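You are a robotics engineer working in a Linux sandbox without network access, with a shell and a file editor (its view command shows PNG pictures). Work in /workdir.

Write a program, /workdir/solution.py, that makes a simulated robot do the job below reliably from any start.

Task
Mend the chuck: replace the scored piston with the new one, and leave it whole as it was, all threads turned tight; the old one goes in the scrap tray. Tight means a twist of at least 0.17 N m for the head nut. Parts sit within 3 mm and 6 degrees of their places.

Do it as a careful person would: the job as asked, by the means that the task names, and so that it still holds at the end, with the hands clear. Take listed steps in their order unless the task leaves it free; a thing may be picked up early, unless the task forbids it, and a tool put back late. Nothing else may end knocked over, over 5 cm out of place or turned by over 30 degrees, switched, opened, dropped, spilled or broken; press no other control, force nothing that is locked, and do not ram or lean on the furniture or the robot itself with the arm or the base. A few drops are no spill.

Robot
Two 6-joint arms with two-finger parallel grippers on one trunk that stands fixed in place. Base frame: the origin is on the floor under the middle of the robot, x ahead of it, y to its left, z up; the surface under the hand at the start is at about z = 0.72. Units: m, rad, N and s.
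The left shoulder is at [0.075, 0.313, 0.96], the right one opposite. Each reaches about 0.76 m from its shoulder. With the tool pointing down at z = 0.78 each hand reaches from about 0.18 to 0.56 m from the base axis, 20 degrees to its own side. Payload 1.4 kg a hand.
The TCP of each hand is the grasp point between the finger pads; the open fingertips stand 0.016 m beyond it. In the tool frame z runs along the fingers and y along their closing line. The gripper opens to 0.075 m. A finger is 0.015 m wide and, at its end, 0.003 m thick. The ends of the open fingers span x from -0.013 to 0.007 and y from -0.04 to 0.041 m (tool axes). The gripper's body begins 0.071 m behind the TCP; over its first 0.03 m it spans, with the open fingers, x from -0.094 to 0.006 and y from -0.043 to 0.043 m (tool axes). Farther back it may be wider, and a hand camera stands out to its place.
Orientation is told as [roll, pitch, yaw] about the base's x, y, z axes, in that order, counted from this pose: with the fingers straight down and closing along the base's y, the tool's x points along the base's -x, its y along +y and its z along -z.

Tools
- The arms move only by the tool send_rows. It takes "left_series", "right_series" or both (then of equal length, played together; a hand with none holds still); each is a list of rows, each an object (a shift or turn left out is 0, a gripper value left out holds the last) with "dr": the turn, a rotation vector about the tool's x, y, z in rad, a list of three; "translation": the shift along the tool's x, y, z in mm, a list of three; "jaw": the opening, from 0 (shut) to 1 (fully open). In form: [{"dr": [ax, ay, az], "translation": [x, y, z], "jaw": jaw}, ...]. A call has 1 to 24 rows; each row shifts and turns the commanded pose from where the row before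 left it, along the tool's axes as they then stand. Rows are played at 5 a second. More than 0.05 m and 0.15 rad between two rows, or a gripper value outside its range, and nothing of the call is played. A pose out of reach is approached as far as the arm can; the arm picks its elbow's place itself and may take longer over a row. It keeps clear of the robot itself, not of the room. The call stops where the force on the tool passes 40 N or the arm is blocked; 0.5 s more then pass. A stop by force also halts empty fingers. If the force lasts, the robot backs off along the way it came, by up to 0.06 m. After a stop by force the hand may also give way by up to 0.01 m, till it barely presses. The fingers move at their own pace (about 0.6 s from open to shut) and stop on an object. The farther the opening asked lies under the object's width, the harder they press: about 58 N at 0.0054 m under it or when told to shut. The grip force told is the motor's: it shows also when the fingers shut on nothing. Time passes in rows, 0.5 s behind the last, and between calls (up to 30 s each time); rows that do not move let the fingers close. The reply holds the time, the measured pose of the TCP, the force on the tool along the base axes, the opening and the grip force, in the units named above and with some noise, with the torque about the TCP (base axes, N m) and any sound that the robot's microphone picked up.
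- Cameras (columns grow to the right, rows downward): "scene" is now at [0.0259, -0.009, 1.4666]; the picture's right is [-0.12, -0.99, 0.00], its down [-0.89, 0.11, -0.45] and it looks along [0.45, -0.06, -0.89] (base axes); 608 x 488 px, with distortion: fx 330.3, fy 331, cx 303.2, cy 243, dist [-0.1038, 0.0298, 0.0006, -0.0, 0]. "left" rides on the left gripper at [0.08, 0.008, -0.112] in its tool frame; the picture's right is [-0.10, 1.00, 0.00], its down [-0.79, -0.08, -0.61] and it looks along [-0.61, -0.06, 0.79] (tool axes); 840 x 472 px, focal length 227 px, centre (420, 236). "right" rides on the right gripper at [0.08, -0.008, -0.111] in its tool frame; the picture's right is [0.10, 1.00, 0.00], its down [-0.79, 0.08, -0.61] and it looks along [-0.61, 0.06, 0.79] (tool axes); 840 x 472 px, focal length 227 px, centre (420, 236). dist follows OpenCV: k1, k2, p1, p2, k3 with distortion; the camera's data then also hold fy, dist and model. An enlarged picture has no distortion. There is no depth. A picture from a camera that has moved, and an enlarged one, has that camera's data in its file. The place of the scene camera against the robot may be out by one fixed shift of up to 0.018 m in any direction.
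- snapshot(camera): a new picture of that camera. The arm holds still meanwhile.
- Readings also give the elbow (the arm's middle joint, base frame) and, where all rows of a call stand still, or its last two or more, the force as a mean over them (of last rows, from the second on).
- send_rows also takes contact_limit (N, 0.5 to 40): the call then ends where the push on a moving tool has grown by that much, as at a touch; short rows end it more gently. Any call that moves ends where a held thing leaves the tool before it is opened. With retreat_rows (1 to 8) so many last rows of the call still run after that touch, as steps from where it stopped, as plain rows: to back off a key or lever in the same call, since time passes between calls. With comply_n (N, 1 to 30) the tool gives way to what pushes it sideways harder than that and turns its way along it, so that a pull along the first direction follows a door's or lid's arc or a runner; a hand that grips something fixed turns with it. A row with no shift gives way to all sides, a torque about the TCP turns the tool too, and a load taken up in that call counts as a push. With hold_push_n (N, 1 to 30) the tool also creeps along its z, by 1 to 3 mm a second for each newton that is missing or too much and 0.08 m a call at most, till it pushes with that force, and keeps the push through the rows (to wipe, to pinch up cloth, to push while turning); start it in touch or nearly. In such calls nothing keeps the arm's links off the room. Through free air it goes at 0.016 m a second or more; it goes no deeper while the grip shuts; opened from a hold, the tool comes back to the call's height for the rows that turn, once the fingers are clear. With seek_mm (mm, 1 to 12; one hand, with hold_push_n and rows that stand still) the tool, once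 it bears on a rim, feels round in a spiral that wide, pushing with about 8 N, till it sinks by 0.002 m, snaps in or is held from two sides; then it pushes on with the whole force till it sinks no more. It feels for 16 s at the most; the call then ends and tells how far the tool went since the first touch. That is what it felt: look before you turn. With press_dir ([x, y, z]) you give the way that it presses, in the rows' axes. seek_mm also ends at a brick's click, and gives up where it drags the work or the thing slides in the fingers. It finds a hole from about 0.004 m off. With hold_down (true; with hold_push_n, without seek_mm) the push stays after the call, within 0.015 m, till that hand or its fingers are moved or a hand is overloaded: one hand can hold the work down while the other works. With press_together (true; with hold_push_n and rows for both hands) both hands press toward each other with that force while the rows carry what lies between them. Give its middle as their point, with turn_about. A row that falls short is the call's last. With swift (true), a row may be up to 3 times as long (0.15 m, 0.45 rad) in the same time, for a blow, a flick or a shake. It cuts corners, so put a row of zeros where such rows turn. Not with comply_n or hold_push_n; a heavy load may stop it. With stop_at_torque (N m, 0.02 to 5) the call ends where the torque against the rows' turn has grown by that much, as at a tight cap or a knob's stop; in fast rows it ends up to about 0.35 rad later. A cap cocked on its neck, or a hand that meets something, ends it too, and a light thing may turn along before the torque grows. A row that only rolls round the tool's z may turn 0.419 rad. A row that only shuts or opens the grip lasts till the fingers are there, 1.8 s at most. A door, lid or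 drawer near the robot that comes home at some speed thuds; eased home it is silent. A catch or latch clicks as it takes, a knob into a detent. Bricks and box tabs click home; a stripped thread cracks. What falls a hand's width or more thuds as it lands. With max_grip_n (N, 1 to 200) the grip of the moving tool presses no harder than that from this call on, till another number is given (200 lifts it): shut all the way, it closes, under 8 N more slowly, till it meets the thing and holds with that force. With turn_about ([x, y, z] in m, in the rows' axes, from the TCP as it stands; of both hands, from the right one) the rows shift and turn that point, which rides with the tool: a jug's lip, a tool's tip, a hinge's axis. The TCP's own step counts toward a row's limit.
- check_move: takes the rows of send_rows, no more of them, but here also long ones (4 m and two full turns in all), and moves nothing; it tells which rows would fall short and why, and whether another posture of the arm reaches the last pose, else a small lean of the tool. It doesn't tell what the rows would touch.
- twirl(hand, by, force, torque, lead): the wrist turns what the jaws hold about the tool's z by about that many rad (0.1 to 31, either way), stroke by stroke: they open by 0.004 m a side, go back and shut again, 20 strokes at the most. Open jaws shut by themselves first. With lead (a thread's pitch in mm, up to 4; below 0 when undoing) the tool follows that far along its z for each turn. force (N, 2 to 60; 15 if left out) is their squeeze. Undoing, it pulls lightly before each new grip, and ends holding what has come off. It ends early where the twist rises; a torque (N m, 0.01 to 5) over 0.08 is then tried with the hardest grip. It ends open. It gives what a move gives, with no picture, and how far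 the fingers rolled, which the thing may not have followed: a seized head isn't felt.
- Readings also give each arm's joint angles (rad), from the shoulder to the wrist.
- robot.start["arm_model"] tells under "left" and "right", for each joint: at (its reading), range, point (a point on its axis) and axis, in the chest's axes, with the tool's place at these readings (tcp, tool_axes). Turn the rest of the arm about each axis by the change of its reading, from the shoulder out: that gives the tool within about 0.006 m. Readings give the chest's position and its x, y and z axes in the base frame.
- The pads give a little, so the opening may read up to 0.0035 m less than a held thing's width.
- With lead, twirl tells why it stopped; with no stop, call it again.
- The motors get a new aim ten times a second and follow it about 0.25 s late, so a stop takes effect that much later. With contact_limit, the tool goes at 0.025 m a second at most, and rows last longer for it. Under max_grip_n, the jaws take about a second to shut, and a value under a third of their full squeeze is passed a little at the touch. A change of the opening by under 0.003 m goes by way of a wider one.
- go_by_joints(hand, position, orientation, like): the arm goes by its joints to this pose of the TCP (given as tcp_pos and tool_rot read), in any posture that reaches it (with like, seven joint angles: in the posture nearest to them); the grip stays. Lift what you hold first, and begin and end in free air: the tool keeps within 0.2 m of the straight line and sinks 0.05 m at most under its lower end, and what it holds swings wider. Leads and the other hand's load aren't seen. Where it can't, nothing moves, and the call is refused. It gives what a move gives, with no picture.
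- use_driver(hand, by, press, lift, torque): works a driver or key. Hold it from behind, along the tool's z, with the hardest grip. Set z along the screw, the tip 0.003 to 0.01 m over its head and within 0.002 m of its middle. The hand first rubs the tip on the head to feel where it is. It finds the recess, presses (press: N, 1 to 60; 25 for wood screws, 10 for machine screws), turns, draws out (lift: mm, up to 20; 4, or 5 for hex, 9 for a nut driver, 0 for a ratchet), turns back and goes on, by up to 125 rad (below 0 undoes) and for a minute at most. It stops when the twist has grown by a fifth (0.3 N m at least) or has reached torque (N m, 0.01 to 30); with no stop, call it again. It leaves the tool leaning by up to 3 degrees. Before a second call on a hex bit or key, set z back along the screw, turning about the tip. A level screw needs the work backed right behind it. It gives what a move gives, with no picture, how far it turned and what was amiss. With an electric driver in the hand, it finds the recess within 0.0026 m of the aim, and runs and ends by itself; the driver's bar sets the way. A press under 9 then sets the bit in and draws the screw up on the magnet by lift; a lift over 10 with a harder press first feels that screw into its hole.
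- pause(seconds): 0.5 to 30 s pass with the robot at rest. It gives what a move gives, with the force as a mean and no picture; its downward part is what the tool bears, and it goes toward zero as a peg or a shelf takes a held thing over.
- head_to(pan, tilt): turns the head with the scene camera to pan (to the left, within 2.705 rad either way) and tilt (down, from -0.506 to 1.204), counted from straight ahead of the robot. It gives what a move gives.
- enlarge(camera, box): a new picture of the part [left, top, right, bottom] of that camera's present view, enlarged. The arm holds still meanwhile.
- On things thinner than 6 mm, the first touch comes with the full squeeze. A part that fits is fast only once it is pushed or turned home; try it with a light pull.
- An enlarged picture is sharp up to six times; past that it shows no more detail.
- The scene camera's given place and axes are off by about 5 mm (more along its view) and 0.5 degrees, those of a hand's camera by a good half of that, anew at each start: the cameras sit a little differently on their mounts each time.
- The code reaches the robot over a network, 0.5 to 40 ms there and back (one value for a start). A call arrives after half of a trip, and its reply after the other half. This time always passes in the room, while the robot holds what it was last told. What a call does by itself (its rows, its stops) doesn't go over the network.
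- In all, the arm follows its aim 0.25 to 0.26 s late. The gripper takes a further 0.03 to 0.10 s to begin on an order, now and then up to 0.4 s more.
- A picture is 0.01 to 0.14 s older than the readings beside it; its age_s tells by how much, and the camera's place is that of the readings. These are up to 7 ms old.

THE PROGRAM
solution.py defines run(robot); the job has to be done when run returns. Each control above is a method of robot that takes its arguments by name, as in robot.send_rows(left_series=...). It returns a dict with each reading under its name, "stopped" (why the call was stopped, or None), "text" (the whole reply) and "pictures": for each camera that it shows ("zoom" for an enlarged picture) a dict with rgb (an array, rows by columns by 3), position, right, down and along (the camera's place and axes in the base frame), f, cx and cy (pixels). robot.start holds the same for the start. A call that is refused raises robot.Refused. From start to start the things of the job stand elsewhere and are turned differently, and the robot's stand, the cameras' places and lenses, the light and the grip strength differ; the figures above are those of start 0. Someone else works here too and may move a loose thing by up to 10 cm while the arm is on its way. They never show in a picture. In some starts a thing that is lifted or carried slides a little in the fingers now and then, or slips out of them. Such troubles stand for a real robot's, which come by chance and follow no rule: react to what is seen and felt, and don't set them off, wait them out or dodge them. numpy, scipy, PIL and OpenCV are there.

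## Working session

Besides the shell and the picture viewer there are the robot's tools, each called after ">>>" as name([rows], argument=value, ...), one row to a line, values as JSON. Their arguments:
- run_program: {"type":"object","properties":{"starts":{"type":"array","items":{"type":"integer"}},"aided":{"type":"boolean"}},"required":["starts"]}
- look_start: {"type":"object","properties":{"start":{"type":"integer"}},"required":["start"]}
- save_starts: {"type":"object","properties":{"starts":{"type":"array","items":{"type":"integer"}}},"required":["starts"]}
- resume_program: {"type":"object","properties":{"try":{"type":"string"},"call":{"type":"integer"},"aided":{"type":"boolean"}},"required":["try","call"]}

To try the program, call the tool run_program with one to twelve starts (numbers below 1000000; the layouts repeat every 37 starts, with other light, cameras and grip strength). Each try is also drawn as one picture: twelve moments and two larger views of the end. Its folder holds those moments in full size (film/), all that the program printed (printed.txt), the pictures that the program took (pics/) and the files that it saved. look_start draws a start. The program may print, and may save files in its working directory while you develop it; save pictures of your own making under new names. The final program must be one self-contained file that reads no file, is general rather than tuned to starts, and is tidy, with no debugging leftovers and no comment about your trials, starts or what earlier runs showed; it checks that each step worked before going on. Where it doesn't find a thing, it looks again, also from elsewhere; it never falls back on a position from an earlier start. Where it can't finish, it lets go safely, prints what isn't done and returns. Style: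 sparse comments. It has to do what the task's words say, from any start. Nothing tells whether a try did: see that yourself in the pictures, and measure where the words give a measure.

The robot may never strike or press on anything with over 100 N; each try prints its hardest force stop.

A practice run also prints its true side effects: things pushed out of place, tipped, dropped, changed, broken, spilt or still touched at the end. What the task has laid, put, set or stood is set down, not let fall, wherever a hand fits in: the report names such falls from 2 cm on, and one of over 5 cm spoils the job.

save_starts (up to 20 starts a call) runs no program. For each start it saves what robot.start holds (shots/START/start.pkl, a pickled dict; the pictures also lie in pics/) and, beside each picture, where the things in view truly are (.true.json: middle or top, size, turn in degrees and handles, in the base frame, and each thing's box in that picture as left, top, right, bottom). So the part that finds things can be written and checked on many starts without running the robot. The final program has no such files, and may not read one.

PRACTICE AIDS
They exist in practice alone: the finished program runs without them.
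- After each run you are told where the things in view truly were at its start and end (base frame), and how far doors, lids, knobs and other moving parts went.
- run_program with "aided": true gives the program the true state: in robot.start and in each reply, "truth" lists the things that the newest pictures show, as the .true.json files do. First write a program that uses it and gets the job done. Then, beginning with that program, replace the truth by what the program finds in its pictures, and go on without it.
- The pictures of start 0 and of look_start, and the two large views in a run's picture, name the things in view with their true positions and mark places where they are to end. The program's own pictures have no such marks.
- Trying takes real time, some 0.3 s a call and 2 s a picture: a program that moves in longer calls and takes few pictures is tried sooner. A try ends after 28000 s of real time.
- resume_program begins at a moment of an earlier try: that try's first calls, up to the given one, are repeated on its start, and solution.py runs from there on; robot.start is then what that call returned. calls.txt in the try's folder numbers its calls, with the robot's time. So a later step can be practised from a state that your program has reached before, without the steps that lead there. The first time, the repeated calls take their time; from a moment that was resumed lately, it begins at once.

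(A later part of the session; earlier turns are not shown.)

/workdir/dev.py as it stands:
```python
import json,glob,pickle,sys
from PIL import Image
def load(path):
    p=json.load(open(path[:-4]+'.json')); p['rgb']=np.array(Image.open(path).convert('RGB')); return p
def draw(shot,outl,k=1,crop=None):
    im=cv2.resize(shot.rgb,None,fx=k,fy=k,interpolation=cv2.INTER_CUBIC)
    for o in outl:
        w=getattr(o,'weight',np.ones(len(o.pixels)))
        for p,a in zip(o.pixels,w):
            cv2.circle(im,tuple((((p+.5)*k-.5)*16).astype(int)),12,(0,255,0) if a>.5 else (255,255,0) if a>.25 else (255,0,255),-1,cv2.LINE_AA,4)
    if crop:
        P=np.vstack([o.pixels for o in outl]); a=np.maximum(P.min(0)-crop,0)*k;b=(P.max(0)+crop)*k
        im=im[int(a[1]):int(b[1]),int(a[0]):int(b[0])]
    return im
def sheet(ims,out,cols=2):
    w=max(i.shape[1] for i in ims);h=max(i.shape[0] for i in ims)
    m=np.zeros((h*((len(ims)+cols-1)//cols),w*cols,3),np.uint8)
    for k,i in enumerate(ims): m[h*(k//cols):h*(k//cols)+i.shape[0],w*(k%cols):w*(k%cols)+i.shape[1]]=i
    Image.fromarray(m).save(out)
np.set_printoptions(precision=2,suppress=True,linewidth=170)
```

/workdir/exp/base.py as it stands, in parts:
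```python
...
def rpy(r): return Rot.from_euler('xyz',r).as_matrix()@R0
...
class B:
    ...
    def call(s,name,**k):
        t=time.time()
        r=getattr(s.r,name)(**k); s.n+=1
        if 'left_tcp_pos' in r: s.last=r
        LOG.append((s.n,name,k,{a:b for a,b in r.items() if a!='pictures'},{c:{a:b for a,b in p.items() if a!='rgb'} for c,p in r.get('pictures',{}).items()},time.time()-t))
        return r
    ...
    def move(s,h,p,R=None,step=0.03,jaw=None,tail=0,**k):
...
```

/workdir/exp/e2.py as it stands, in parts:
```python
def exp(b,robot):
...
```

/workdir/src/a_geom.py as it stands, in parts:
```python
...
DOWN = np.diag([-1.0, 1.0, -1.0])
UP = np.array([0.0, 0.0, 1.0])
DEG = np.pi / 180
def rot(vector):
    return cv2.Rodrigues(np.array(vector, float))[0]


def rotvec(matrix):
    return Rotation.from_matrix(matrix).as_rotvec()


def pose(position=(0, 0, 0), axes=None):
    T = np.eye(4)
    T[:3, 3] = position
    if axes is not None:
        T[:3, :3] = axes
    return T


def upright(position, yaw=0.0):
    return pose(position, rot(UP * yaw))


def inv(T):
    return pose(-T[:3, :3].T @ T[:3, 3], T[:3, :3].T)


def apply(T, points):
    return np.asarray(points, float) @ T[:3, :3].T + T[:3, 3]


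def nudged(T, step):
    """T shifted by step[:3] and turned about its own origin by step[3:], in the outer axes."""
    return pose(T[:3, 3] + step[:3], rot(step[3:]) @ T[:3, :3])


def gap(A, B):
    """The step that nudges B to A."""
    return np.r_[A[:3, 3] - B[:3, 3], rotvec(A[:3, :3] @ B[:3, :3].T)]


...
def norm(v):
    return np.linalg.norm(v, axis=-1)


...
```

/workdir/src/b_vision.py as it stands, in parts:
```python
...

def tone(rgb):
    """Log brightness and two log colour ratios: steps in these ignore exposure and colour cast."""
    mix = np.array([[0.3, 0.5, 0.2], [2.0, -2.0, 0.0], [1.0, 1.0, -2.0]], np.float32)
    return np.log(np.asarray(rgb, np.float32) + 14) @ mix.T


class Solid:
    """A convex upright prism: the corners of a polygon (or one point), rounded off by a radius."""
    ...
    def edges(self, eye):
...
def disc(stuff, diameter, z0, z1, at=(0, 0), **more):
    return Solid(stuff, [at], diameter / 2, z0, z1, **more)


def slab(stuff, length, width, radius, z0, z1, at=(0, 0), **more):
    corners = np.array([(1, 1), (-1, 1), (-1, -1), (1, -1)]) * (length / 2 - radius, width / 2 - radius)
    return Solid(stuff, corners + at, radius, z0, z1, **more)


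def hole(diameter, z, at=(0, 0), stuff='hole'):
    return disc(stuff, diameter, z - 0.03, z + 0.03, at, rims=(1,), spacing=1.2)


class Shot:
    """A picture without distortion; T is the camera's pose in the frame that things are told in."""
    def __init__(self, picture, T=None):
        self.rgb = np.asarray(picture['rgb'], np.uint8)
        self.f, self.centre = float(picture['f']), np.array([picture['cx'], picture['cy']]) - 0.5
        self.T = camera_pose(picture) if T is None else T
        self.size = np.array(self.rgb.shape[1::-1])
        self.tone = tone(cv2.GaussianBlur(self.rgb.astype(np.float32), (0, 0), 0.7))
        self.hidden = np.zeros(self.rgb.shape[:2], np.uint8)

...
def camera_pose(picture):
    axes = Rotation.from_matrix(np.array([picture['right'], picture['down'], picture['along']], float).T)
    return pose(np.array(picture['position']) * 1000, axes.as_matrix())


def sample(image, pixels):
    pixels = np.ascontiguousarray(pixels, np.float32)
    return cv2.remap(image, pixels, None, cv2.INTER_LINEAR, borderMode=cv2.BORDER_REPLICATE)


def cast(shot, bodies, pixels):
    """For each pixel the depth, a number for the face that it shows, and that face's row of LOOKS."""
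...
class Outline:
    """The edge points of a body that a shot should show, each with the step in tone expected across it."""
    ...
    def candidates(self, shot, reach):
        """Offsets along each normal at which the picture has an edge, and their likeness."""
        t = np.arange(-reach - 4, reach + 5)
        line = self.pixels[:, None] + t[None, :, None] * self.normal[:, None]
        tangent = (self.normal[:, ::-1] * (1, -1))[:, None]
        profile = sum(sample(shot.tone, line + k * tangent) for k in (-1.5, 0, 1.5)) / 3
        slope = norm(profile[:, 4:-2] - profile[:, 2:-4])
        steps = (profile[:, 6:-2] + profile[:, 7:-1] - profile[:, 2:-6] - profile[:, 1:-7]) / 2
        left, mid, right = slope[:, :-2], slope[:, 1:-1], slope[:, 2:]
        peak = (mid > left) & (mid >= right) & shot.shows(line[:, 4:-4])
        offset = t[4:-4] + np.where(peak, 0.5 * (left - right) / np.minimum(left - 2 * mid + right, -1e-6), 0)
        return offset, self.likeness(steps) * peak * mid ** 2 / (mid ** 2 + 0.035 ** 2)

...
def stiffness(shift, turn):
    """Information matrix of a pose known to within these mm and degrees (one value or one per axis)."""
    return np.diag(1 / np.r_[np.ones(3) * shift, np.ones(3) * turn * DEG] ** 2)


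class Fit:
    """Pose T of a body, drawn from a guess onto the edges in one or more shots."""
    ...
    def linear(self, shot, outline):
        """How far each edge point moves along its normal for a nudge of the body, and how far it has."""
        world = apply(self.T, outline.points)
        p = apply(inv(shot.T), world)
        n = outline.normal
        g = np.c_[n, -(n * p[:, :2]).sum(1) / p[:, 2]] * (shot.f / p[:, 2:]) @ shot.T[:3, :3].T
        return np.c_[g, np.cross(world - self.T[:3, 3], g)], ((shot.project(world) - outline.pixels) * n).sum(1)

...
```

View /workdir/pics/a.png

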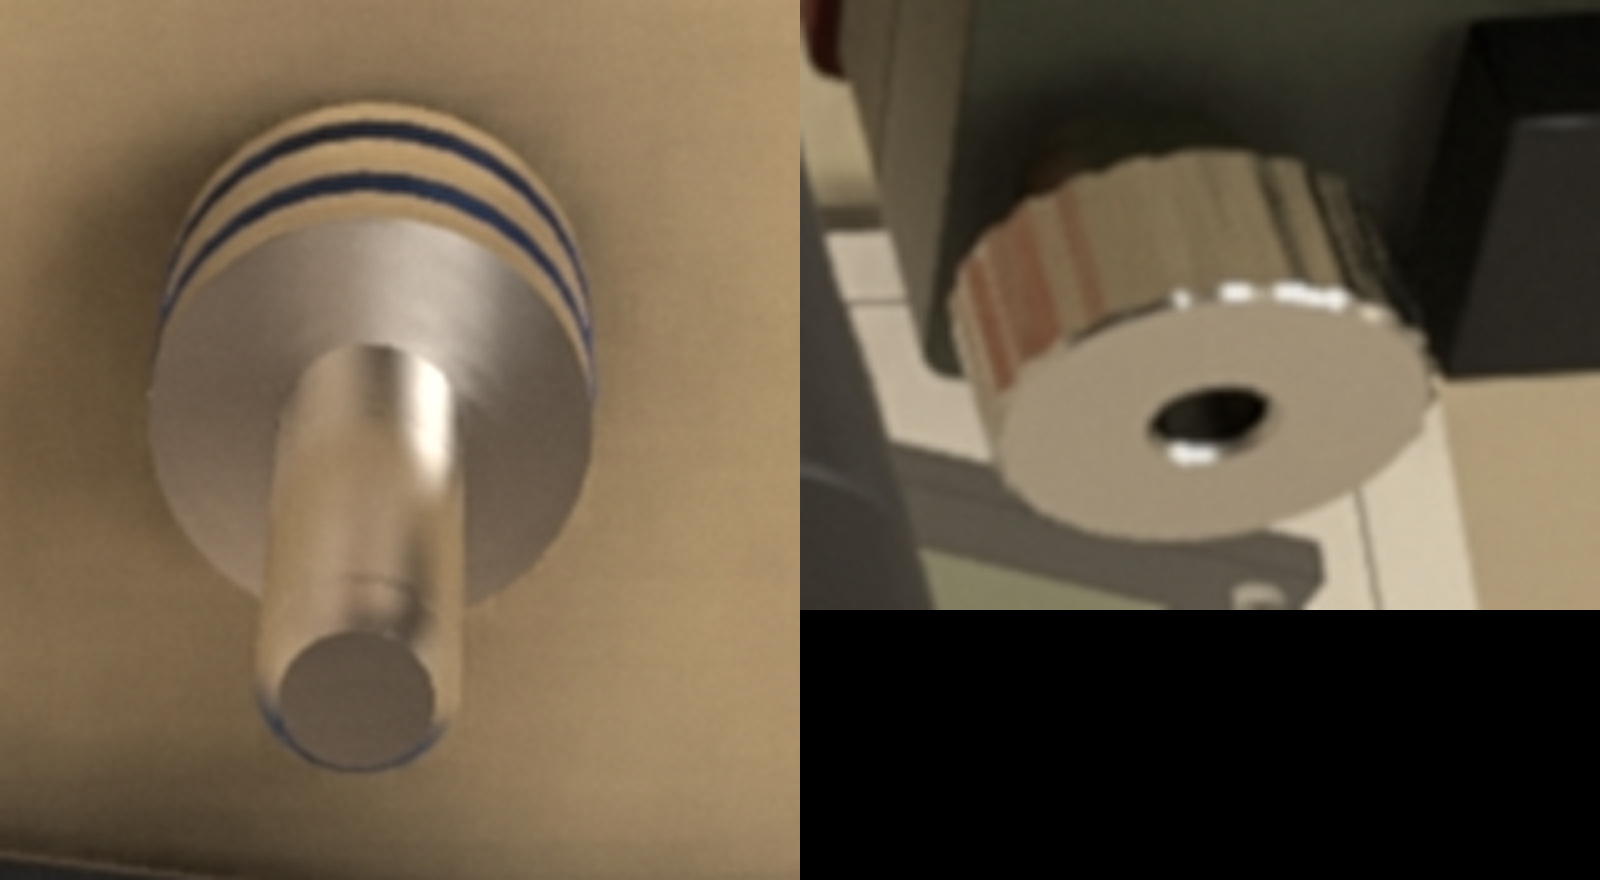

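```bash
cd /workdir; cat > model0.py <<'E'
STUFF = {
    'table': ((205, 185, 145), (205, 185, 145), 0.25, 0.08),
    'black': ((40, 38, 33), (35, 33, 28), 0.3, 0.1),
    'body': ((120, 130, 90), (100, 103, 66), 0.25, 0.1),
    'label': ((165, 152, 127), (165, 152, 127), 0.2, 0.08),
    'gasket': ((110, 42, 34), (88, 35, 27), 0.25, 0.2),
    'head': ((80, 80, 64), (64, 59, 42), 0.25, 0.1),
    'steel': ((185, 170, 146), (150, 132, 100), 0.4, 0.12),
    'brass': ((190, 150, 75), (160, 120, 50), 0.4, 0.2),
    'ring': ((45, 55, 75), (45, 55, 75), 0.3, 0.3),
    'hole': ((35, 30, 22), (35, 30, 22), 0.6, 0.2),
    'finger': ((55, 52, 47), (55, 52, 47), 0.3, 0.1),
}
STUFF_ROW = {name: k for k, name in enumerate(STUFF)}
LOOKS = np.array([[*tone(v[side]), v[2], v[3], v[3]] for v in STUFF.values() for side in (0, 1)], np.float32)
P=dict(pl=148,pw=76,pz=8,bx=66,by=30.5,bd=9.5,bz=13,bl=112,bw=44,br=4,lw=60,l0=18,l1=46,lx=0,gz0=66,gz1=71,hz=97,jo=27,ji=11.5,jn=16.5,jw=12.75,hh=12.4,nd=24.6,nk=7,nh=6.5,nz=18,gr=4)
def body(P):
    return [slab('black',P['pl'],P['pw'],1.5,0,P['pz']),slab('body',P['bl'],P['bw'],P['br'],P['pz'],P['gz0']),slab('label',P['lw'],0.2,0,P['l0'],P['l1'],at=(P['lx'],-P['bw']/2))]+[disc('steel',P['bd'],P['pz'],P['bz'],at=(a*P['bx'],b*P['by'])) for a in(1,-1) for b in(1,-1)]
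def head(P,z=0):
    S=[slab('head',112,44,P['br'],z,z+26),hole(P['hh'],z+26)]
    for a in(1,-1):
        for b in(1,-1):
            c=np.array([(P['jn'],0),(P['jo'],0),(P['jo'],P['jw']),(P['ji'],P['jw'])])*(a,b)
            S.append(Solid('black',c[::a*b],0,z+26,z+34))
    return S
def nut(P,z=0,at=(0,0)):
    return [disc('steel',P['nd'],z+P['nk'],z+P['nz'],at),hole(P['nh'],z+P['nz'],at)]
def whole(P):
    z=P['gz1']
    return body(P)+[slab('gasket',116,48,P['gr'],P['gz0'],z)]+head(P,z)+nut(P,z+26,(45,0))+nut(P,z+26,(-45,0))
from scipy.spatial import cKDTree
def bundle(items,P,free,iters=4,intr=False):
    # items: [shot, builder, T, group, others]
    for it in range(iters):
        rows=[];rs=[];G=sorted({i[3] for i in items}); n=len(free)+6*len(items)+3*len(G); fits=[]
        for k,item in enumerate(items):
            s,bld,T,g=item[:4]; oth=item[4] if len(item)>4 else ()
            f=Fit([s],bld(P),T,stiffness(20,8),oth,slack=1.0); item[2]=f.T; fits.append(f)
            o=Outline(s,bld(P),f.T,oth); blur=3 if it<iters-2 else 1.5
            off,like=o.candidates(s,8); w=like*np.exp(-.5*(off/blur)**2); miss=(w*off).sum(1)/(w.sum(1)+1e-9); wt=np.sqrt(w.sum(1)/(w.sum(1)+.15))
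            A=np.zeros((len(miss),n)); J=f.linear(s,o)[0]; A[:,len(free)+6*k:len(free)+6*k+6]=J
            eye=apply(inv(f.T),s.T[:3,3]); E=[x.edges(eye)[0] for x in bld(P)]; lab=lambda E:np.vstack([np.c_[e,np.full(len(e),i*1000.)] for i,e in enumerate(E)])
            for j,name in enumerate(free):
                Q=dict(P);Q[name]+=1e-4; pts=lab([x.edges(eye)[0] for x in bld(Q)]); d,i=cKDTree(pts).query(np.c_[o.points,o.owner*1000.])
                dp=(pts[i,:3]-o.points)/1e-4*(d<1e-3)[:,None]; A[:,j]=(J[:,:3]*(dp@f.T[:3,:3].T)).sum(1)
            c=n-3*len(G)+3*G.index(g)
            A[:,c]=((o.pixels-s.centre)*o.normal).sum(1); A[:,c+1:c+3]=o.normal*s.f
            rows.append(A*wt[:,None]);rs.append(miss*wt)
        A=np.vstack(rows);r=np.concatenate(rs); reg=np.r_[np.full(len(free),.3),np.full(6*len(items),1e-3),np.full(3*len(G),1e3 if intr else 1e14)]
        H=A.T@A+np.diag(reg); x=np.linalg.solve(H,A.T@r); sd=np.sqrt(np.diag(np.linalg.inv(H)))
        for j,name in enumerate(free): P[name]+=x[j]
        for k,item in enumerate(items):
            item[2]=nudged(item[2],x[len(free)+6*k:len(free)+6*k+6]); c=n-3*len(G)+3*G.index(item[3]); s=item[0]
            s.centre=s.centre+x[c+1:c+3]*s.f; s.f*=1+x[c]
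        print('rms',np.sqrt(np.mean(r**2)).round(3),np.array([f.score for f in fits]),x[-3*len(G):]*100 if intr else '',sd[-3*len(G):]*100 if intr else '')
    print(' '.join(f'{a}={P[a]:.2f}({sd[j]:.2f})' for j,a in enumerate(free)))
    return fits
def hide_dark(s,v0):
    m=(cv2.GaussianBlur(s.rgb,(0,0),1).max(2)<85).astype(np.uint8); yy=(np.arange(s.size[1])-s.centre[1])/s.f; m[yy<v0]=0
    s.hidden=cv2.dilate(m,np.ones((9,9),np.uint8))
E
cat > t1.py <<'E'
for f in ['src/a_geom.py','src/b_vision.py','dev.py','model0.py']: exec(open(f).read())
import time
C=upright([435,178,720],-np.pi/2)
items=[]
for path,T,g in [('runs/005_start0/pics/002_zoom.png',C,'s'),('runs/003_start8/pics/006_zoom.png',upright([535,128,720],-np.pi/2),'s8')]+[(f'runs/004_start0/pics/{n}.png',C,'l') for n in('064_zoom','067_zoom','073_zoom','063_left')]:
    s=Shot(load(path)); t=time.time()
    f=Fit([s],whole(P),T,stiffness(20,6),search=25,slack=3); f=Fit([s],whole(P),f.T,stiffness(20,6))
    print(path,f.score,f.count,gap(f.T,T)/[1,1,1,DEG,DEG,DEG],time.time()-t); items.append([s,whole,f.T,g])
fits=bundle(items,P,[k for k in P if k not in('gz1','hz')],6)
sheet([draw(i[0],f.outlines,1.5,20) for i,f in zip(items,fits)],'pics/a.png',3)
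fits=bundle(items,P,[k for k in P if k not in('gz1','hz')],3,True)
E
python3 t1.py
```

```text
runs/005_start0/pics/002_zoom.png 0.5901330291076402 1011 [-5.4   6.1  22.39  0.73  0.02 -0.1 ] 0.15525579452514648
runs/003_start8/pics/006_zoom.png 0.6494439903904519 922 [ 5.77 -2.14 11.97  0.02 -0.61 -0.03] 0.14100003242492676
runs/004_start0/pics/064_zoom.png 0.6638219610430851 832 [-6.61  2.33 -1.18  0.52  2.17  0.93] 0.1508479118347168
runs/004_start0/pics/067_zoom.png 0.6749470641148412 528 [-5.85  4.97 -0.34  0.56  1.84  0.99] 0.1220700740814209
runs/004_start0/pics/073_zoom.png 0.6333426936556678 557 [-6.16  0.36 -2.4   0.08  2.94  1.05] 0.11331295967102051
runs/004_start0/pics/063_left.png 0.6743831741468816 700 [-7.41  2.45 -1.9   0.58  2.68  1.  ] 0.09106636047363281
rms 1.077 [0.59 0.65 0.66 0.68 0.63 0.67]  
rms 0.75 [0.68 0.71 0.7  0.73 0.66 0.7 ]  
rms 0.64 [0.73 0.75 0.71 0.74 0.67 0.71]  
rms 0.636 [0.72 0.75 0.71 0.74 0.67 0.71]  
rms 0.523 [0.72 0.75 0.71 0.74 0.67 0.71]  
rms 0.507 [0.73 0.75 0.72 0.74 0.67 0.7 ]  
pl=149.35(0.09) pw=78.00(0.08) pz=8.31(0.10) bx=66.31(0.04) by=31.13(0.04) bd=9.39(0.05) bz=12.10(0.13) bl=112.32(0.13) bw=44.30(0.11) br=2.68(0.15) lw=60.32(0.11) l0=21.56(0.13) l1=49.98(0.12) lx=-0.13(0.06) gz0=66.91(0.08) jo=26.87(0.04) ji=11.36(0.06) jn=16.58(0.09) jw=12.72(0.04) hh=11.50(0.07) nd=25.22(0.04) nk=8.90(0.09) nh=6.28(0.07) nz=17.71(0.05) gr=2.72(0.49)
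rms 0.641 [0.73 0.75 0.71 0.74 0.67 0.69] [-1.57 -0.19 -0.83 -2.86 -0.58 -0.49 -3.76  0.63 -1.57] [0.4  0.32 0.32 1.1  0.51 0.42 1.27 0.65 0.84]
rms 0.511 [0.72 0.75 0.71 0.74 0.68 0.71] [-0.09 -0.   -0.23 -0.65 -0.24 -0.32 -1.47  0.27 -0.59] [0.41 0.32 0.32 1.11 0.52 0.43 1.28 0.65 0.88]
rms 0.502 [0.73 0.75 0.71 0.74 0.68 0.7 ] [-0.1   0.04 -0.06 -0.37 -0.15 -0.07 -0.48  0.04 -0.24] [0.41 0.32 0.32 1.11 0.52 0.43 1.28 0.64 0.88]
pl=149.80(0.16) pw=78.38(0.11) pz=8.33(0.10) bx=66.50(0.07) by=31.29(0.06) bd=9.42(0.05) bz=12.12(0.13) bl=112.52(0.15) bw=44.55(0.12) br=2.72(0.16) lw=60.41(0.11) l0=21.62(0.14) l1=50.12(0.13) lx=-0.14(0.06) gz0=66.85(0.08) jo=26.85(0.04) ji=11.36(0.06) jn=16.59(0.09) jw=12.74(0.04) hh=11.51(0.07) nd=25.20(0.04) nk=8.84(0.09) nh=6.29(0.07) nz=17.69(0.06) gr=2.63(0.49)
```

View /workdir/pics/a.png

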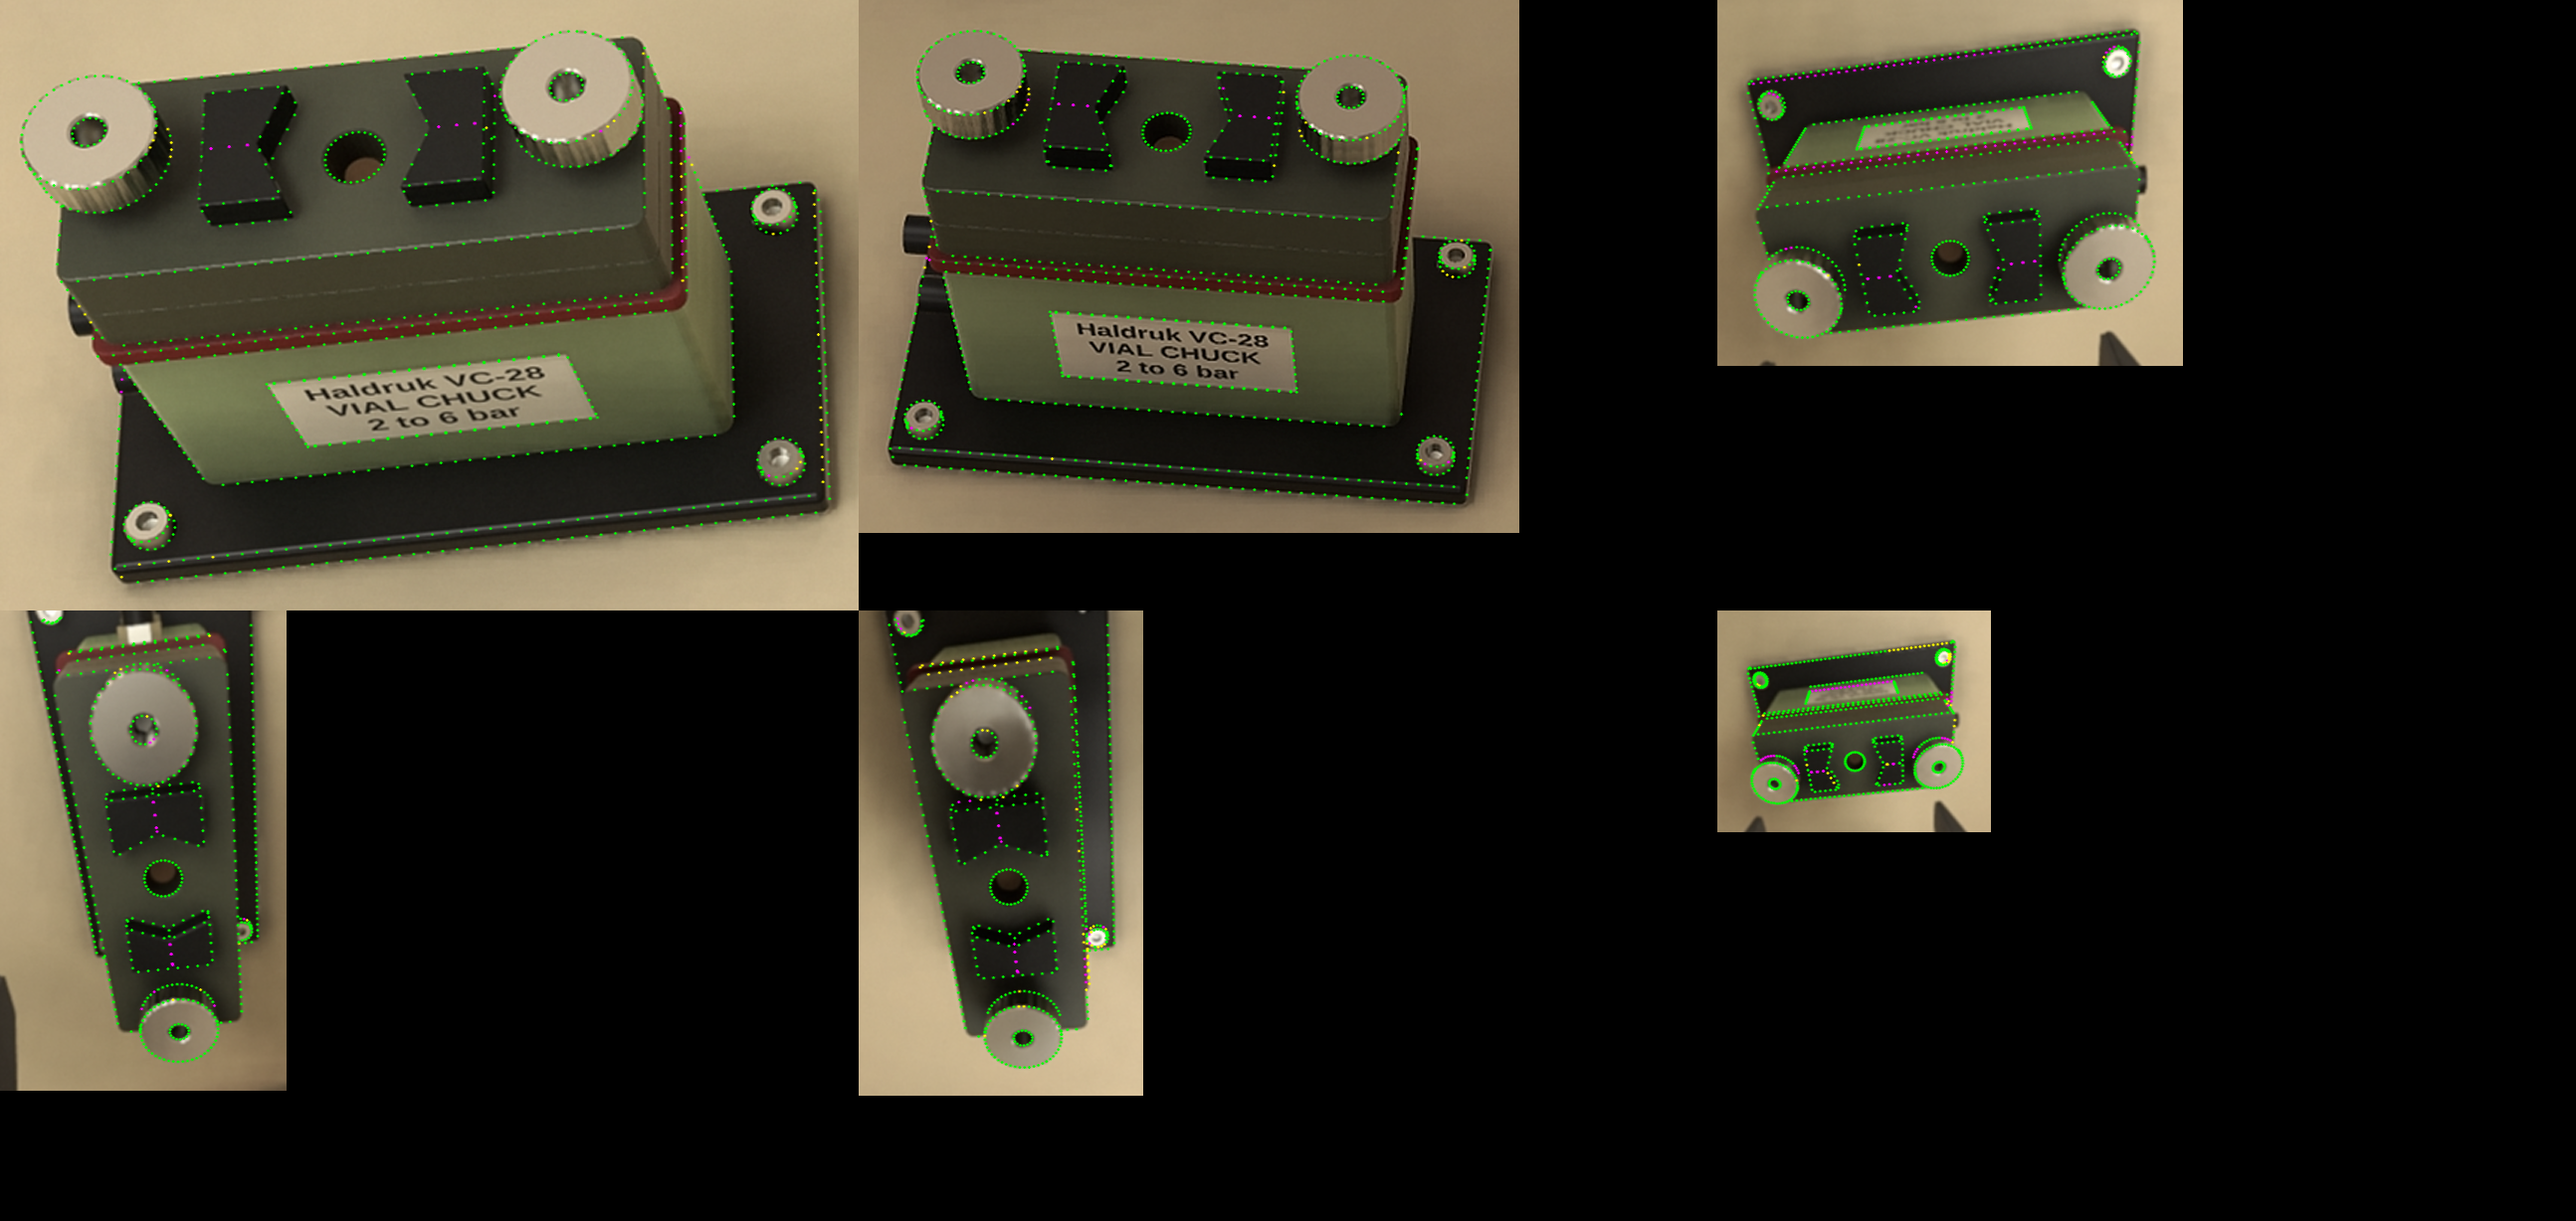

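```bash
cd /workdir; cat > src/c_kin.py <<'E'
# ---------------------------------------------------------------- kinematics

class Chain:
    """An arm's six joints, as the robot's own model tells them."""
    JOINTS = [0, 1, 3, 4, 5, 6]

    def __init__(self, start, side):
        model = start['arm_model'][side]
        chest = pose(np.array(start['chest position']) * 1000)
        self.at, self.range = np.array(model['at'])[self.JOINTS], np.array(model['range'])[self.JOINTS]
        self.points = apply(chest, np.array(model['point'])[self.JOINTS] * 1000)
        axes = np.array(model['axis'])[self.JOINTS]
        self.axes = axes / norm(axes)[:, None]
        tool_axes = Rotation.from_matrix(np.array(model['tool_axes']).T).as_matrix()
        self.tool = chest @ pose(np.array(model['tcp']) * 1000, tool_axes)

    def frames(self, q):
        """The tool's pose, and a point on each joint's axis with its direction."""
        T, points, axes = np.eye(4), [], []
        for p, a, turn in zip(self.points, self.axes, q - self.at):
            points.append(apply(T, p))
            axes.append(T[:3, :3] @ a)
            R = rot(a * turn)
            T = T @ pose(p - R @ p, R)
        return T @ self.tool, np.array(points), np.array(axes)

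    def forward(self, q):
        T, points, axes = self.frames(q)
        return T, np.c_[np.cross(axes, T[:3, 3] - points), axes].T

    def solve(self, goal, q):
        """Joint angles for a pose of the tool, or None."""
        weight = np.r_[1, 1, 1, 200, 200, 200.0]
        for _ in range(30):
            T, J = self.forward(q)
            miss, J = gap(goal, T) * weight, J * weight[:, None]
            if norm(miss) < 0.02:
                return q
            step = np.linalg.solve(J.T @ J + 20 * np.eye(6), J.T @ miss)
            q = np.clip(q + step / max(1, abs(step).max() / 0.5), *self.range.T)
        return None
E
cat > t1.py <<'E'
for f in ['src/a_geom.py','src/b_vision.py','src/c_kin.py','dev.py','model0.py']: exec(open(f).read())
st=pickle.load(open('shots/0/start.pkl','rb'))
L=pickle.load(open('runs/005_start0/log.pkl','rb'))
for h in('left','right'):
    c=Chain(st,h); E=[]
    for l in L:
        r=l[3]
        if h+'_tcp_pos' in r:
            T=pose(np.array(r[h+'_tcp_pos'])*1000,Rotation.from_euler('xyz',r[h+'_tool_rot']).as_matrix()@DOWN)
            E.append(gap(c.forward(np.array(r[h+'_joint angles'])[c.JOINTS])[0],T)/[1,1,1,DEG,DEG,DEG])
    print(np.abs(E).max(0))
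print([ (l[1],list(l[3])) for l in L if l[1]=='snapshot'][0])
c=Chain(st,'left')
for z in (735,790,830,870,920):
  out=[]
  for yaw in (-130,-110,-90,-60,-30,0,30,60,85):
    r=400
    while c.solve(pose([60+r*np.cos(-.4),300+r*np.sin(-.4),z],rot(UP*yaw*DEG)@DOWN),np.array([.4,.8,1.8,1.2,1.57,0])) is not None: r+=2
    out.append(r)
  print(z,out)
M=[]
for h in('left','right'):
  M=[]
  for s in range(37):
    r=pickle.load(open(f'shots/{s}/start.pkl','rb'))
    T=Chain(r,h).tool; m=inv(T)@camera_pose(r['pictures'][h]); M.append(np.r_[m[:3,3],rotvec(m[:3,:3])/DEG])
  print(np.mean(M,0).round(3).tolist(),np.std(M,0))
E
python3 t1.py
```

```text
[0.7  0.4  0.6  0.13 0.16 0.12]
[0.44 0.47 0.57 0.08 0.18 0.18]
('snapshot', ['stopped', 'text', 'taken', 'truth'])
735 [548, 532, 518, 502, 494, 496, 510, 530, 548]
790 [544, 528, 514, 496, 488, 492, 504, 526, 544]
830 [536, 522, 506, 490, 482, 484, 498, 518, 538]
870 [524, 508, 494, 476, 468, 472, 484, 506, 524]
920 [498, 482, 468, 450, 442, 446, 458, 478, 498]
[80.075, 7.837, -113.08, -28.451, -31.39, 91.772] [0.6  0.62 0.21 0.07 0.05 0.06]
[80.047, -7.837, -111.164, -30.574, -27.745, 81.102] [0.47 0.38 0.23 0.07 0.04 0.06]
```

```bash
cd /workdir; python3 - <<'E'
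s=open('src/b_vision.py').read()
s=s.replace('''def tone(rgb):
    """Log brightness and two log colour ratios: steps in these ignore exposure and colour cast."""
    mix = np.array([[0.3, 0.5, 0.2], [2.0, -2.0, 0.0], [1.0, 1.0, -2.0]], np.float32)
    return np.log(np.asarray(rgb, np.float32) + 14) @ mix.T
''','''MIX = np.array([[0.3, 0.5, 0.2], [2.0, -2.0, 0.0], [1.0, 1.0, -2.0]], np.float32).T


def tone(rgb):
    """Log brightness and two log colour ratios: steps in these ignore exposure and colour cast."""
    return np.log(np.asarray(rgb, np.float32) + 14) @ MIX
''')
s=s.replace("self.tone = tone(cv2.GaussianBlur(self.rgb.astype(np.float32), (0, 0), 0.7))","self.smooth = cv2.GaussianBlur(self.rgb.astype(np.float32), (0, 0), 0.7)\n        self.tone = tone(self.smooth)")
s=s.replace('''        profile = sum(sample(shot.tone, line + k * tangent) for k in (-1.5, 0, 1.5)) / 3
        slope = norm(profile[:, 4:-2] - profile[:, 2:-4])
''','''        colours = sum(sample(shot.smooth, line + k * tangent) for k in (-1.5, 0, 1.5)) / 3
        slope, profile = norm((colours[:, 4:-2] - colours[:, 2:-4]) @ MIX), tone(colours)
''')
s=s.replace("mid ** 2 / (mid ** 2 + 0.035 ** 2)","mid ** 2 / (mid ** 2 + 3.5 ** 2)")
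open('src/b_vision.py','w').write(s)
E
cat > exp/e3.py <<'E'
def hz(b,h,pts,margin=8):
    p,R=b.pose(h); T=pose(p*1000,R)@inv(Chain(b.r.start,h).tool)@camera_pose(b.r.start['pictures'][h])
    q=apply(inv(T),pts); px=q[:,:2]/q[:,2:]*227.2+(420,236)
    lo=np.maximum(px.min(0)-margin,0); hi=np.minimum(px.max(0)+margin,(840,472))
    return b.call('enlarge',camera=h,box=[int(v) for v in(*lo,*hi)])
def exp(b,robot):
    t=[t for t in robot.start['truth'] if t['name']=='jaw head'][0]
    C=upright([t['centre'][0]*1000,t['centre'][1]*1000,720],t['yaw']*DEG); h='left' if C[1,3]>0 else 'right'
    pickle.dump((robot.start,C,h),open('start.pkl','wb'))
    ch=Chain(robot.start,h); box=apply(C,[(x*(75 if z==0 else 58),y*(39 if z==0 else 22),z) for x in(1,-1) for y in(1,-1) for z in(0,115)])
    y0=t['yaw']*DEG+np.pi/2
    p=apply(C,[0,-90,270])/1000; b.move(h,p,rpy([0,0,y0]))
    p=apply(C,[0,-120,170])/1000; b.move(h,p)
    for j in (1,0.6,0.33,0.1):
        b.move(h,b.cmd[h][0],jaw=j,tail=3)
        b.call('enlarge',camera=h,box=[300,180,540,315])
    b.move(h,b.cmd[h][0],jaw=1,tail=3)
    rng=np.random.default_rng(1); n=0
    ok=lambda p,R: ch.solve(pose(p*1000+(8,0,0),R),ch.at) is not None
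    for yaw in np.r_[np.linspace(0,-125,7),np.linspace(-110,80,10),np.linspace(60,0,3)]:
        for k in range(200):
            p=apply(C,[rng.uniform(-60,60),rng.uniform(-120,20),rng.uniform(150,190)])/1000; R=rpy([*rng.normal(0,.07,2),y0+yaw*DEG])
            if ok(p,R): break
        else: continue
        b.move(h,p,R,tail=2); hz(b,h,box)
    p=apply(C,[0,-90,160])/1000; R=rpy([0,0,y0]); b.move(h,p,R)
    for ax in range(6):
        for sg in(1,-1):
            d=np.eye(6)[ax]*sg
            b.move(h,p+d[:3]*.012,rot(d[3:]*.1)@R); b.move(h,p,R,step=.004,tail=2); hz(b,h,box)
E
cat src/a_geom.py src/b_vision.py src/c_kin.py exp/base.py exp/e3.py > solution.py
```

```text
(no output)
```

>>> run_program(starts=[0,1,4,5,9,23], aided=true)

```text
start 0: the program ran to its end; ended at 72 s after 88 calls; force stops 0; side effects: none; picture: runs/006_start0/film.png
truly, at the start (base frame, m): new piston middle [0.276, -0.257, 0.742], turned -57.0 degrees; head gasket middle [0.435, 0.178, 0.788], turned -90.0 degrees; jaw head middle [0.435, 0.178, 0.808], turned -90.0 degrees; head nut middle [0.435, 0.223, 0.826], turned -90.0 degrees; head nut middle [0.435, 0.133, 0.826], turned -90.0 degrees; scrap tray top [0.453, -0.068, 0.724], turned 18.0 degrees; scrap tray middle [0.453, -0.068, 0.732], turned 18.0 degrees; blue piston tray middle [0.365, -0.272, 0.725], turned -90.0 degrees; spray bottle middle [0.55, 0.6, 1.035], turned -20.0 degrees; sponge middle [0.47, 0.77, 0.916]; leaflet middle [0.661, -0.014, 0.853], turned -91.0 degrees
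truly, at the end (base frame, m): new piston middle [0.276, -0.257, 0.742], turned -57.0 degrees; head gasket middle [0.435, 0.178, 0.788], turned -90.0 degrees; jaw head middle [0.435, 0.178, 0.808], turned -90.0 degrees; head nut middle [0.435, 0.223, 0.826], turned -90.0 degrees; head nut middle [0.435, 0.133, 0.826], turned -90.0 degrees; scored piston middle [0.435, 0.178, 0.788], turned -90.0 degrees; scrap tray top [0.453, -0.068, 0.724], turned 18.0 degrees; scrap tray middle [0.453, -0.068, 0.732], turned 18.0 degrees; blue piston tray middle [0.365, -0.272, 0.725], turned -90.0 degrees; leaflet middle [0.661, -0.014, 0.853], turned -91.0 degrees

start 1: the program ran to its end; ended at 67 s after 74 calls; force stops 0; side effects: none; picture: runs/006_start1/film.png
truly, at the start (base frame, m): new piston middle [0.372, -0.225, 0.742], turned -68.0 degrees; head gasket middle [0.504, -0.111, 0.788], turned -135.0 degrees; jaw head middle [0.504, -0.111, 0.808], turned -135.0 degrees; head nut middle [0.536, -0.079, 0.826], turned -135.0 degrees; head nut middle [0.472, -0.143, 0.826], turned -135.0 degrees; scrap tray top [0.273, -0.297, 0.724], turned -146.0 degrees; scrap tray middle [0.273, -0.297, 0.732], turned -146.0 degrees; blue piston tray middle [0.136, -0.38, 0.725], turned -135.0 degrees; leaflet middle [0.634, -0.396, 0.853], turned -153.0 degrees
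truly, at the end (base frame, m): new piston middle [0.372, -0.225, 0.742], turned -68.0 degrees; head gasket middle [0.504, -0.111, 0.788], turned -135.0 degrees; jaw head middle [0.504, -0.111, 0.808], turned -135.0 degrees; head nut middle [0.536, -0.079, 0.826], turned -135.0 degrees; head nut middle [0.472, -0.143, 0.826], turned -135.0 degrees; scrap tray top [0.273, -0.297, 0.724], turned -146.0 degrees; scrap tray middle [0.273, -0.297, 0.732], turned -146.0 degrees; leaflet middle [0.634, -0.396, 0.853], turned -153.0 degrees; blue piston tray middle [0.136, -0.38, 0.725], turned -135.0 degrees

start 4: the program ran to its end; ended at 70 s after 88 calls; force stops 0; side effects: none; picture: runs/006_start4/film.png
truly, at the start (base frame, m): new piston middle [0.322, -0.272, 0.742], turned 71.0 degrees; head gasket middle [0.385, 0.228, 0.788], turned -90.0 degrees; jaw head middle [0.385, 0.228, 0.808], turned -90.0 degrees; head nut middle [0.385, 0.273, 0.826], turned -90.0 degrees; head nut middle [0.385, 0.183, 0.826], turned -90.0 degrees; scrap tray top [0.415, 0.064, 0.724], turned -10.0 degrees; scrap tray middle [0.415, 0.064, 0.732], turned -10.0 degrees; blue piston tray middle [0.361, -0.204, 0.725], turned -67.0 degrees; spray bottle middle [0.5, 0.65, 1.035], turned -20.0 degrees
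truly, at the end (base frame, m): new piston middle [0.322, -0.272, 0.742], turned 71.0 degrees; head gasket middle [0.385, 0.228, 0.788], turned -90.0 degrees; jaw head middle [0.385, 0.228, 0.808], turned -90.0 degrees; head nut middle [0.385, 0.273, 0.826], turned -90.0 degrees; head nut middle [0.385, 0.183, 0.826], turned -90.0 degrees; scored piston middle [0.385, 0.228, 0.788], turned -90.0 degrees; scrap tray top [0.415, 0.064, 0.724], turned -10.0 degrees; scrap tray middle [0.415, 0.064, 0.732], turned -10.0 degrees; blue piston tray middle [0.361, -0.204, 0.725], turned -67.0 degrees; leaflet middle [0.732, 0.162, 0.853], turned -90.0 degrees

start 5: the program ran to its end; ended at 71 s after 88 calls; force stops 0; side effects: none; picture: runs/006_start5/film.png
truly, at the start (base frame, m): new piston middle [0.442, -0.113, 0.742], turned -46.0 degrees; head gasket middle [0.535, 0.228, 0.788], turned -90.0 degrees; jaw head middle [0.535, 0.228, 0.808], turned -90.0 degrees; head nut middle [0.535, 0.273, 0.826], turned -90.0 degrees; head nut middle [0.535, 0.183, 0.826], turned -90.0 degrees; scrap tray top [0.608, 0.025, 0.724], turned 93.0 degrees; blue piston tray middle [0.465, -0.222, 0.725], turned -90.0 degrees; scrap tray middle [0.608, 0.025, 0.732], turned 93.0 degrees
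truly, at the end (base frame, m): new piston middle [0.442, -0.113, 0.742], turned -46.0 degrees; head gasket middle [0.535, 0.228, 0.788], turned -90.0 degrees; jaw head middle [0.535, 0.228, 0.808], turned -90.0 degrees; head nut middle [0.535, 0.273, 0.826], turned -90.0 degrees; head nut middle [0.535, 0.183, 0.826], turned -90.0 degrees; scored piston middle [0.535, 0.228, 0.788], turned -90.0 degrees; scrap tray top [0.608, 0.025, 0.724], turned 93.0 degrees; scrap tray middle [0.608, 0.025, 0.732], turned 93.0 degrees; blue piston tray middle [0.465, -0.222, 0.725], turned -90.0 degrees

start 9: the program ran to its end; ended at 70 s after 88 calls; force stops 0; side effects: none; picture: runs/006_start9/film.png
truly, at the start (base frame, m): new piston middle [0.527, -0.155, 0.742], turned 167.0 degrees; head gasket middle [0.485, 0.128, 0.788], turned -90.0 degrees; jaw head middle [0.485, 0.128, 0.808], turned -90.0 degrees; head nut middle [0.485, 0.173, 0.826], turned -90.0 degrees; head nut middle [0.485, 0.083, 0.826], turned -90.0 degrees; scrap tray top [0.493, -0.031, 0.724], turned -71.0 degrees; scrap tray middle [0.493, -0.031, 0.732], turned -71.0 degrees; blue piston tray middle [0.415, -0.322, 0.725], turned -90.0 degrees; spray bottle middle [0.6, 0.55, 1.035], turned -20.0 degrees; spray bottle trigger middle [0.566, 0.562, 1.125], turned to -0.0 degrees (shut 0.0, open 20.0)
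truly, at the end (base frame, m): new piston middle [0.527, -0.155, 0.742], turned 167.0 degrees; head gasket middle [0.485, 0.128, 0.788], turned -90.0 degrees; jaw head middle [0.485, 0.128, 0.808], turned -90.0 degrees; head nut middle [0.485, 0.173, 0.826], turned -90.0 degrees; head nut middle [0.485, 0.083, 0.826], turned -90.0 degrees; scored piston middle [0.485, 0.128, 0.788], turned -90.0 degrees; scrap tray top [0.493, -0.031, 0.724], turned -71.0 degrees; scrap tray middle [0.493, -0.031, 0.732], turned -71.0 degrees; blue piston tray middle [0.415, -0.322, 0.725], turned -90.0 degrees; leaflet middle [0.728, -0.021, 0.853], turned -76.0 degrees
truly, parts that move: spray bottle trigger turns from 0 (shut) to 20 (open) degrees: -0 at the start, -0 to -0 on the way, -0 at the end

start 23: the program ran to its end; ended at 70 s after 88 calls; force stops 0; side effects: none; picture: runs/006_start23/film.png
truly, at the start (base frame, m): new piston middle [0.507, -0.12, 0.742], turned 132.0 degrees; head gasket middle [0.535, 0.078, 0.788], turned -90.0 degrees; jaw head middle [0.535, 0.078, 0.808], turned -90.0 degrees; head nut middle [0.535, 0.123, 0.826], turned -90.0 degrees; head nut middle [0.535, 0.033, 0.826], turned -90.0 degrees; scrap tray top [0.619, -0.103, 0.724], turned 169.0 degrees; blue piston tray middle [0.465, -0.372, 0.725], turned -90.0 degrees; scrap tray middle [0.619, -0.103, 0.732], turned 169.0 degrees
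truly, at the end (base frame, m): new piston middle [0.507, -0.12, 0.742], turned 132.0 degrees; head gasket middle [0.535, 0.078, 0.788], turned -90.0 degrees; jaw head middle [0.535, 0.078, 0.808], turned -90.0 degrees; head nut middle [0.535, 0.123, 0.826], turned -90.0 degrees; head nut middle [0.535, 0.033, 0.826], turned -90.0 degrees; scrap tray top [0.619, -0.103, 0.724], turned 169.0 degrees; scrap tray middle [0.619, -0.103, 0.732], turned 169.0 degrees; blue piston tray middle [0.465, -0.372, 0.725], turned -90.0 degrees
```

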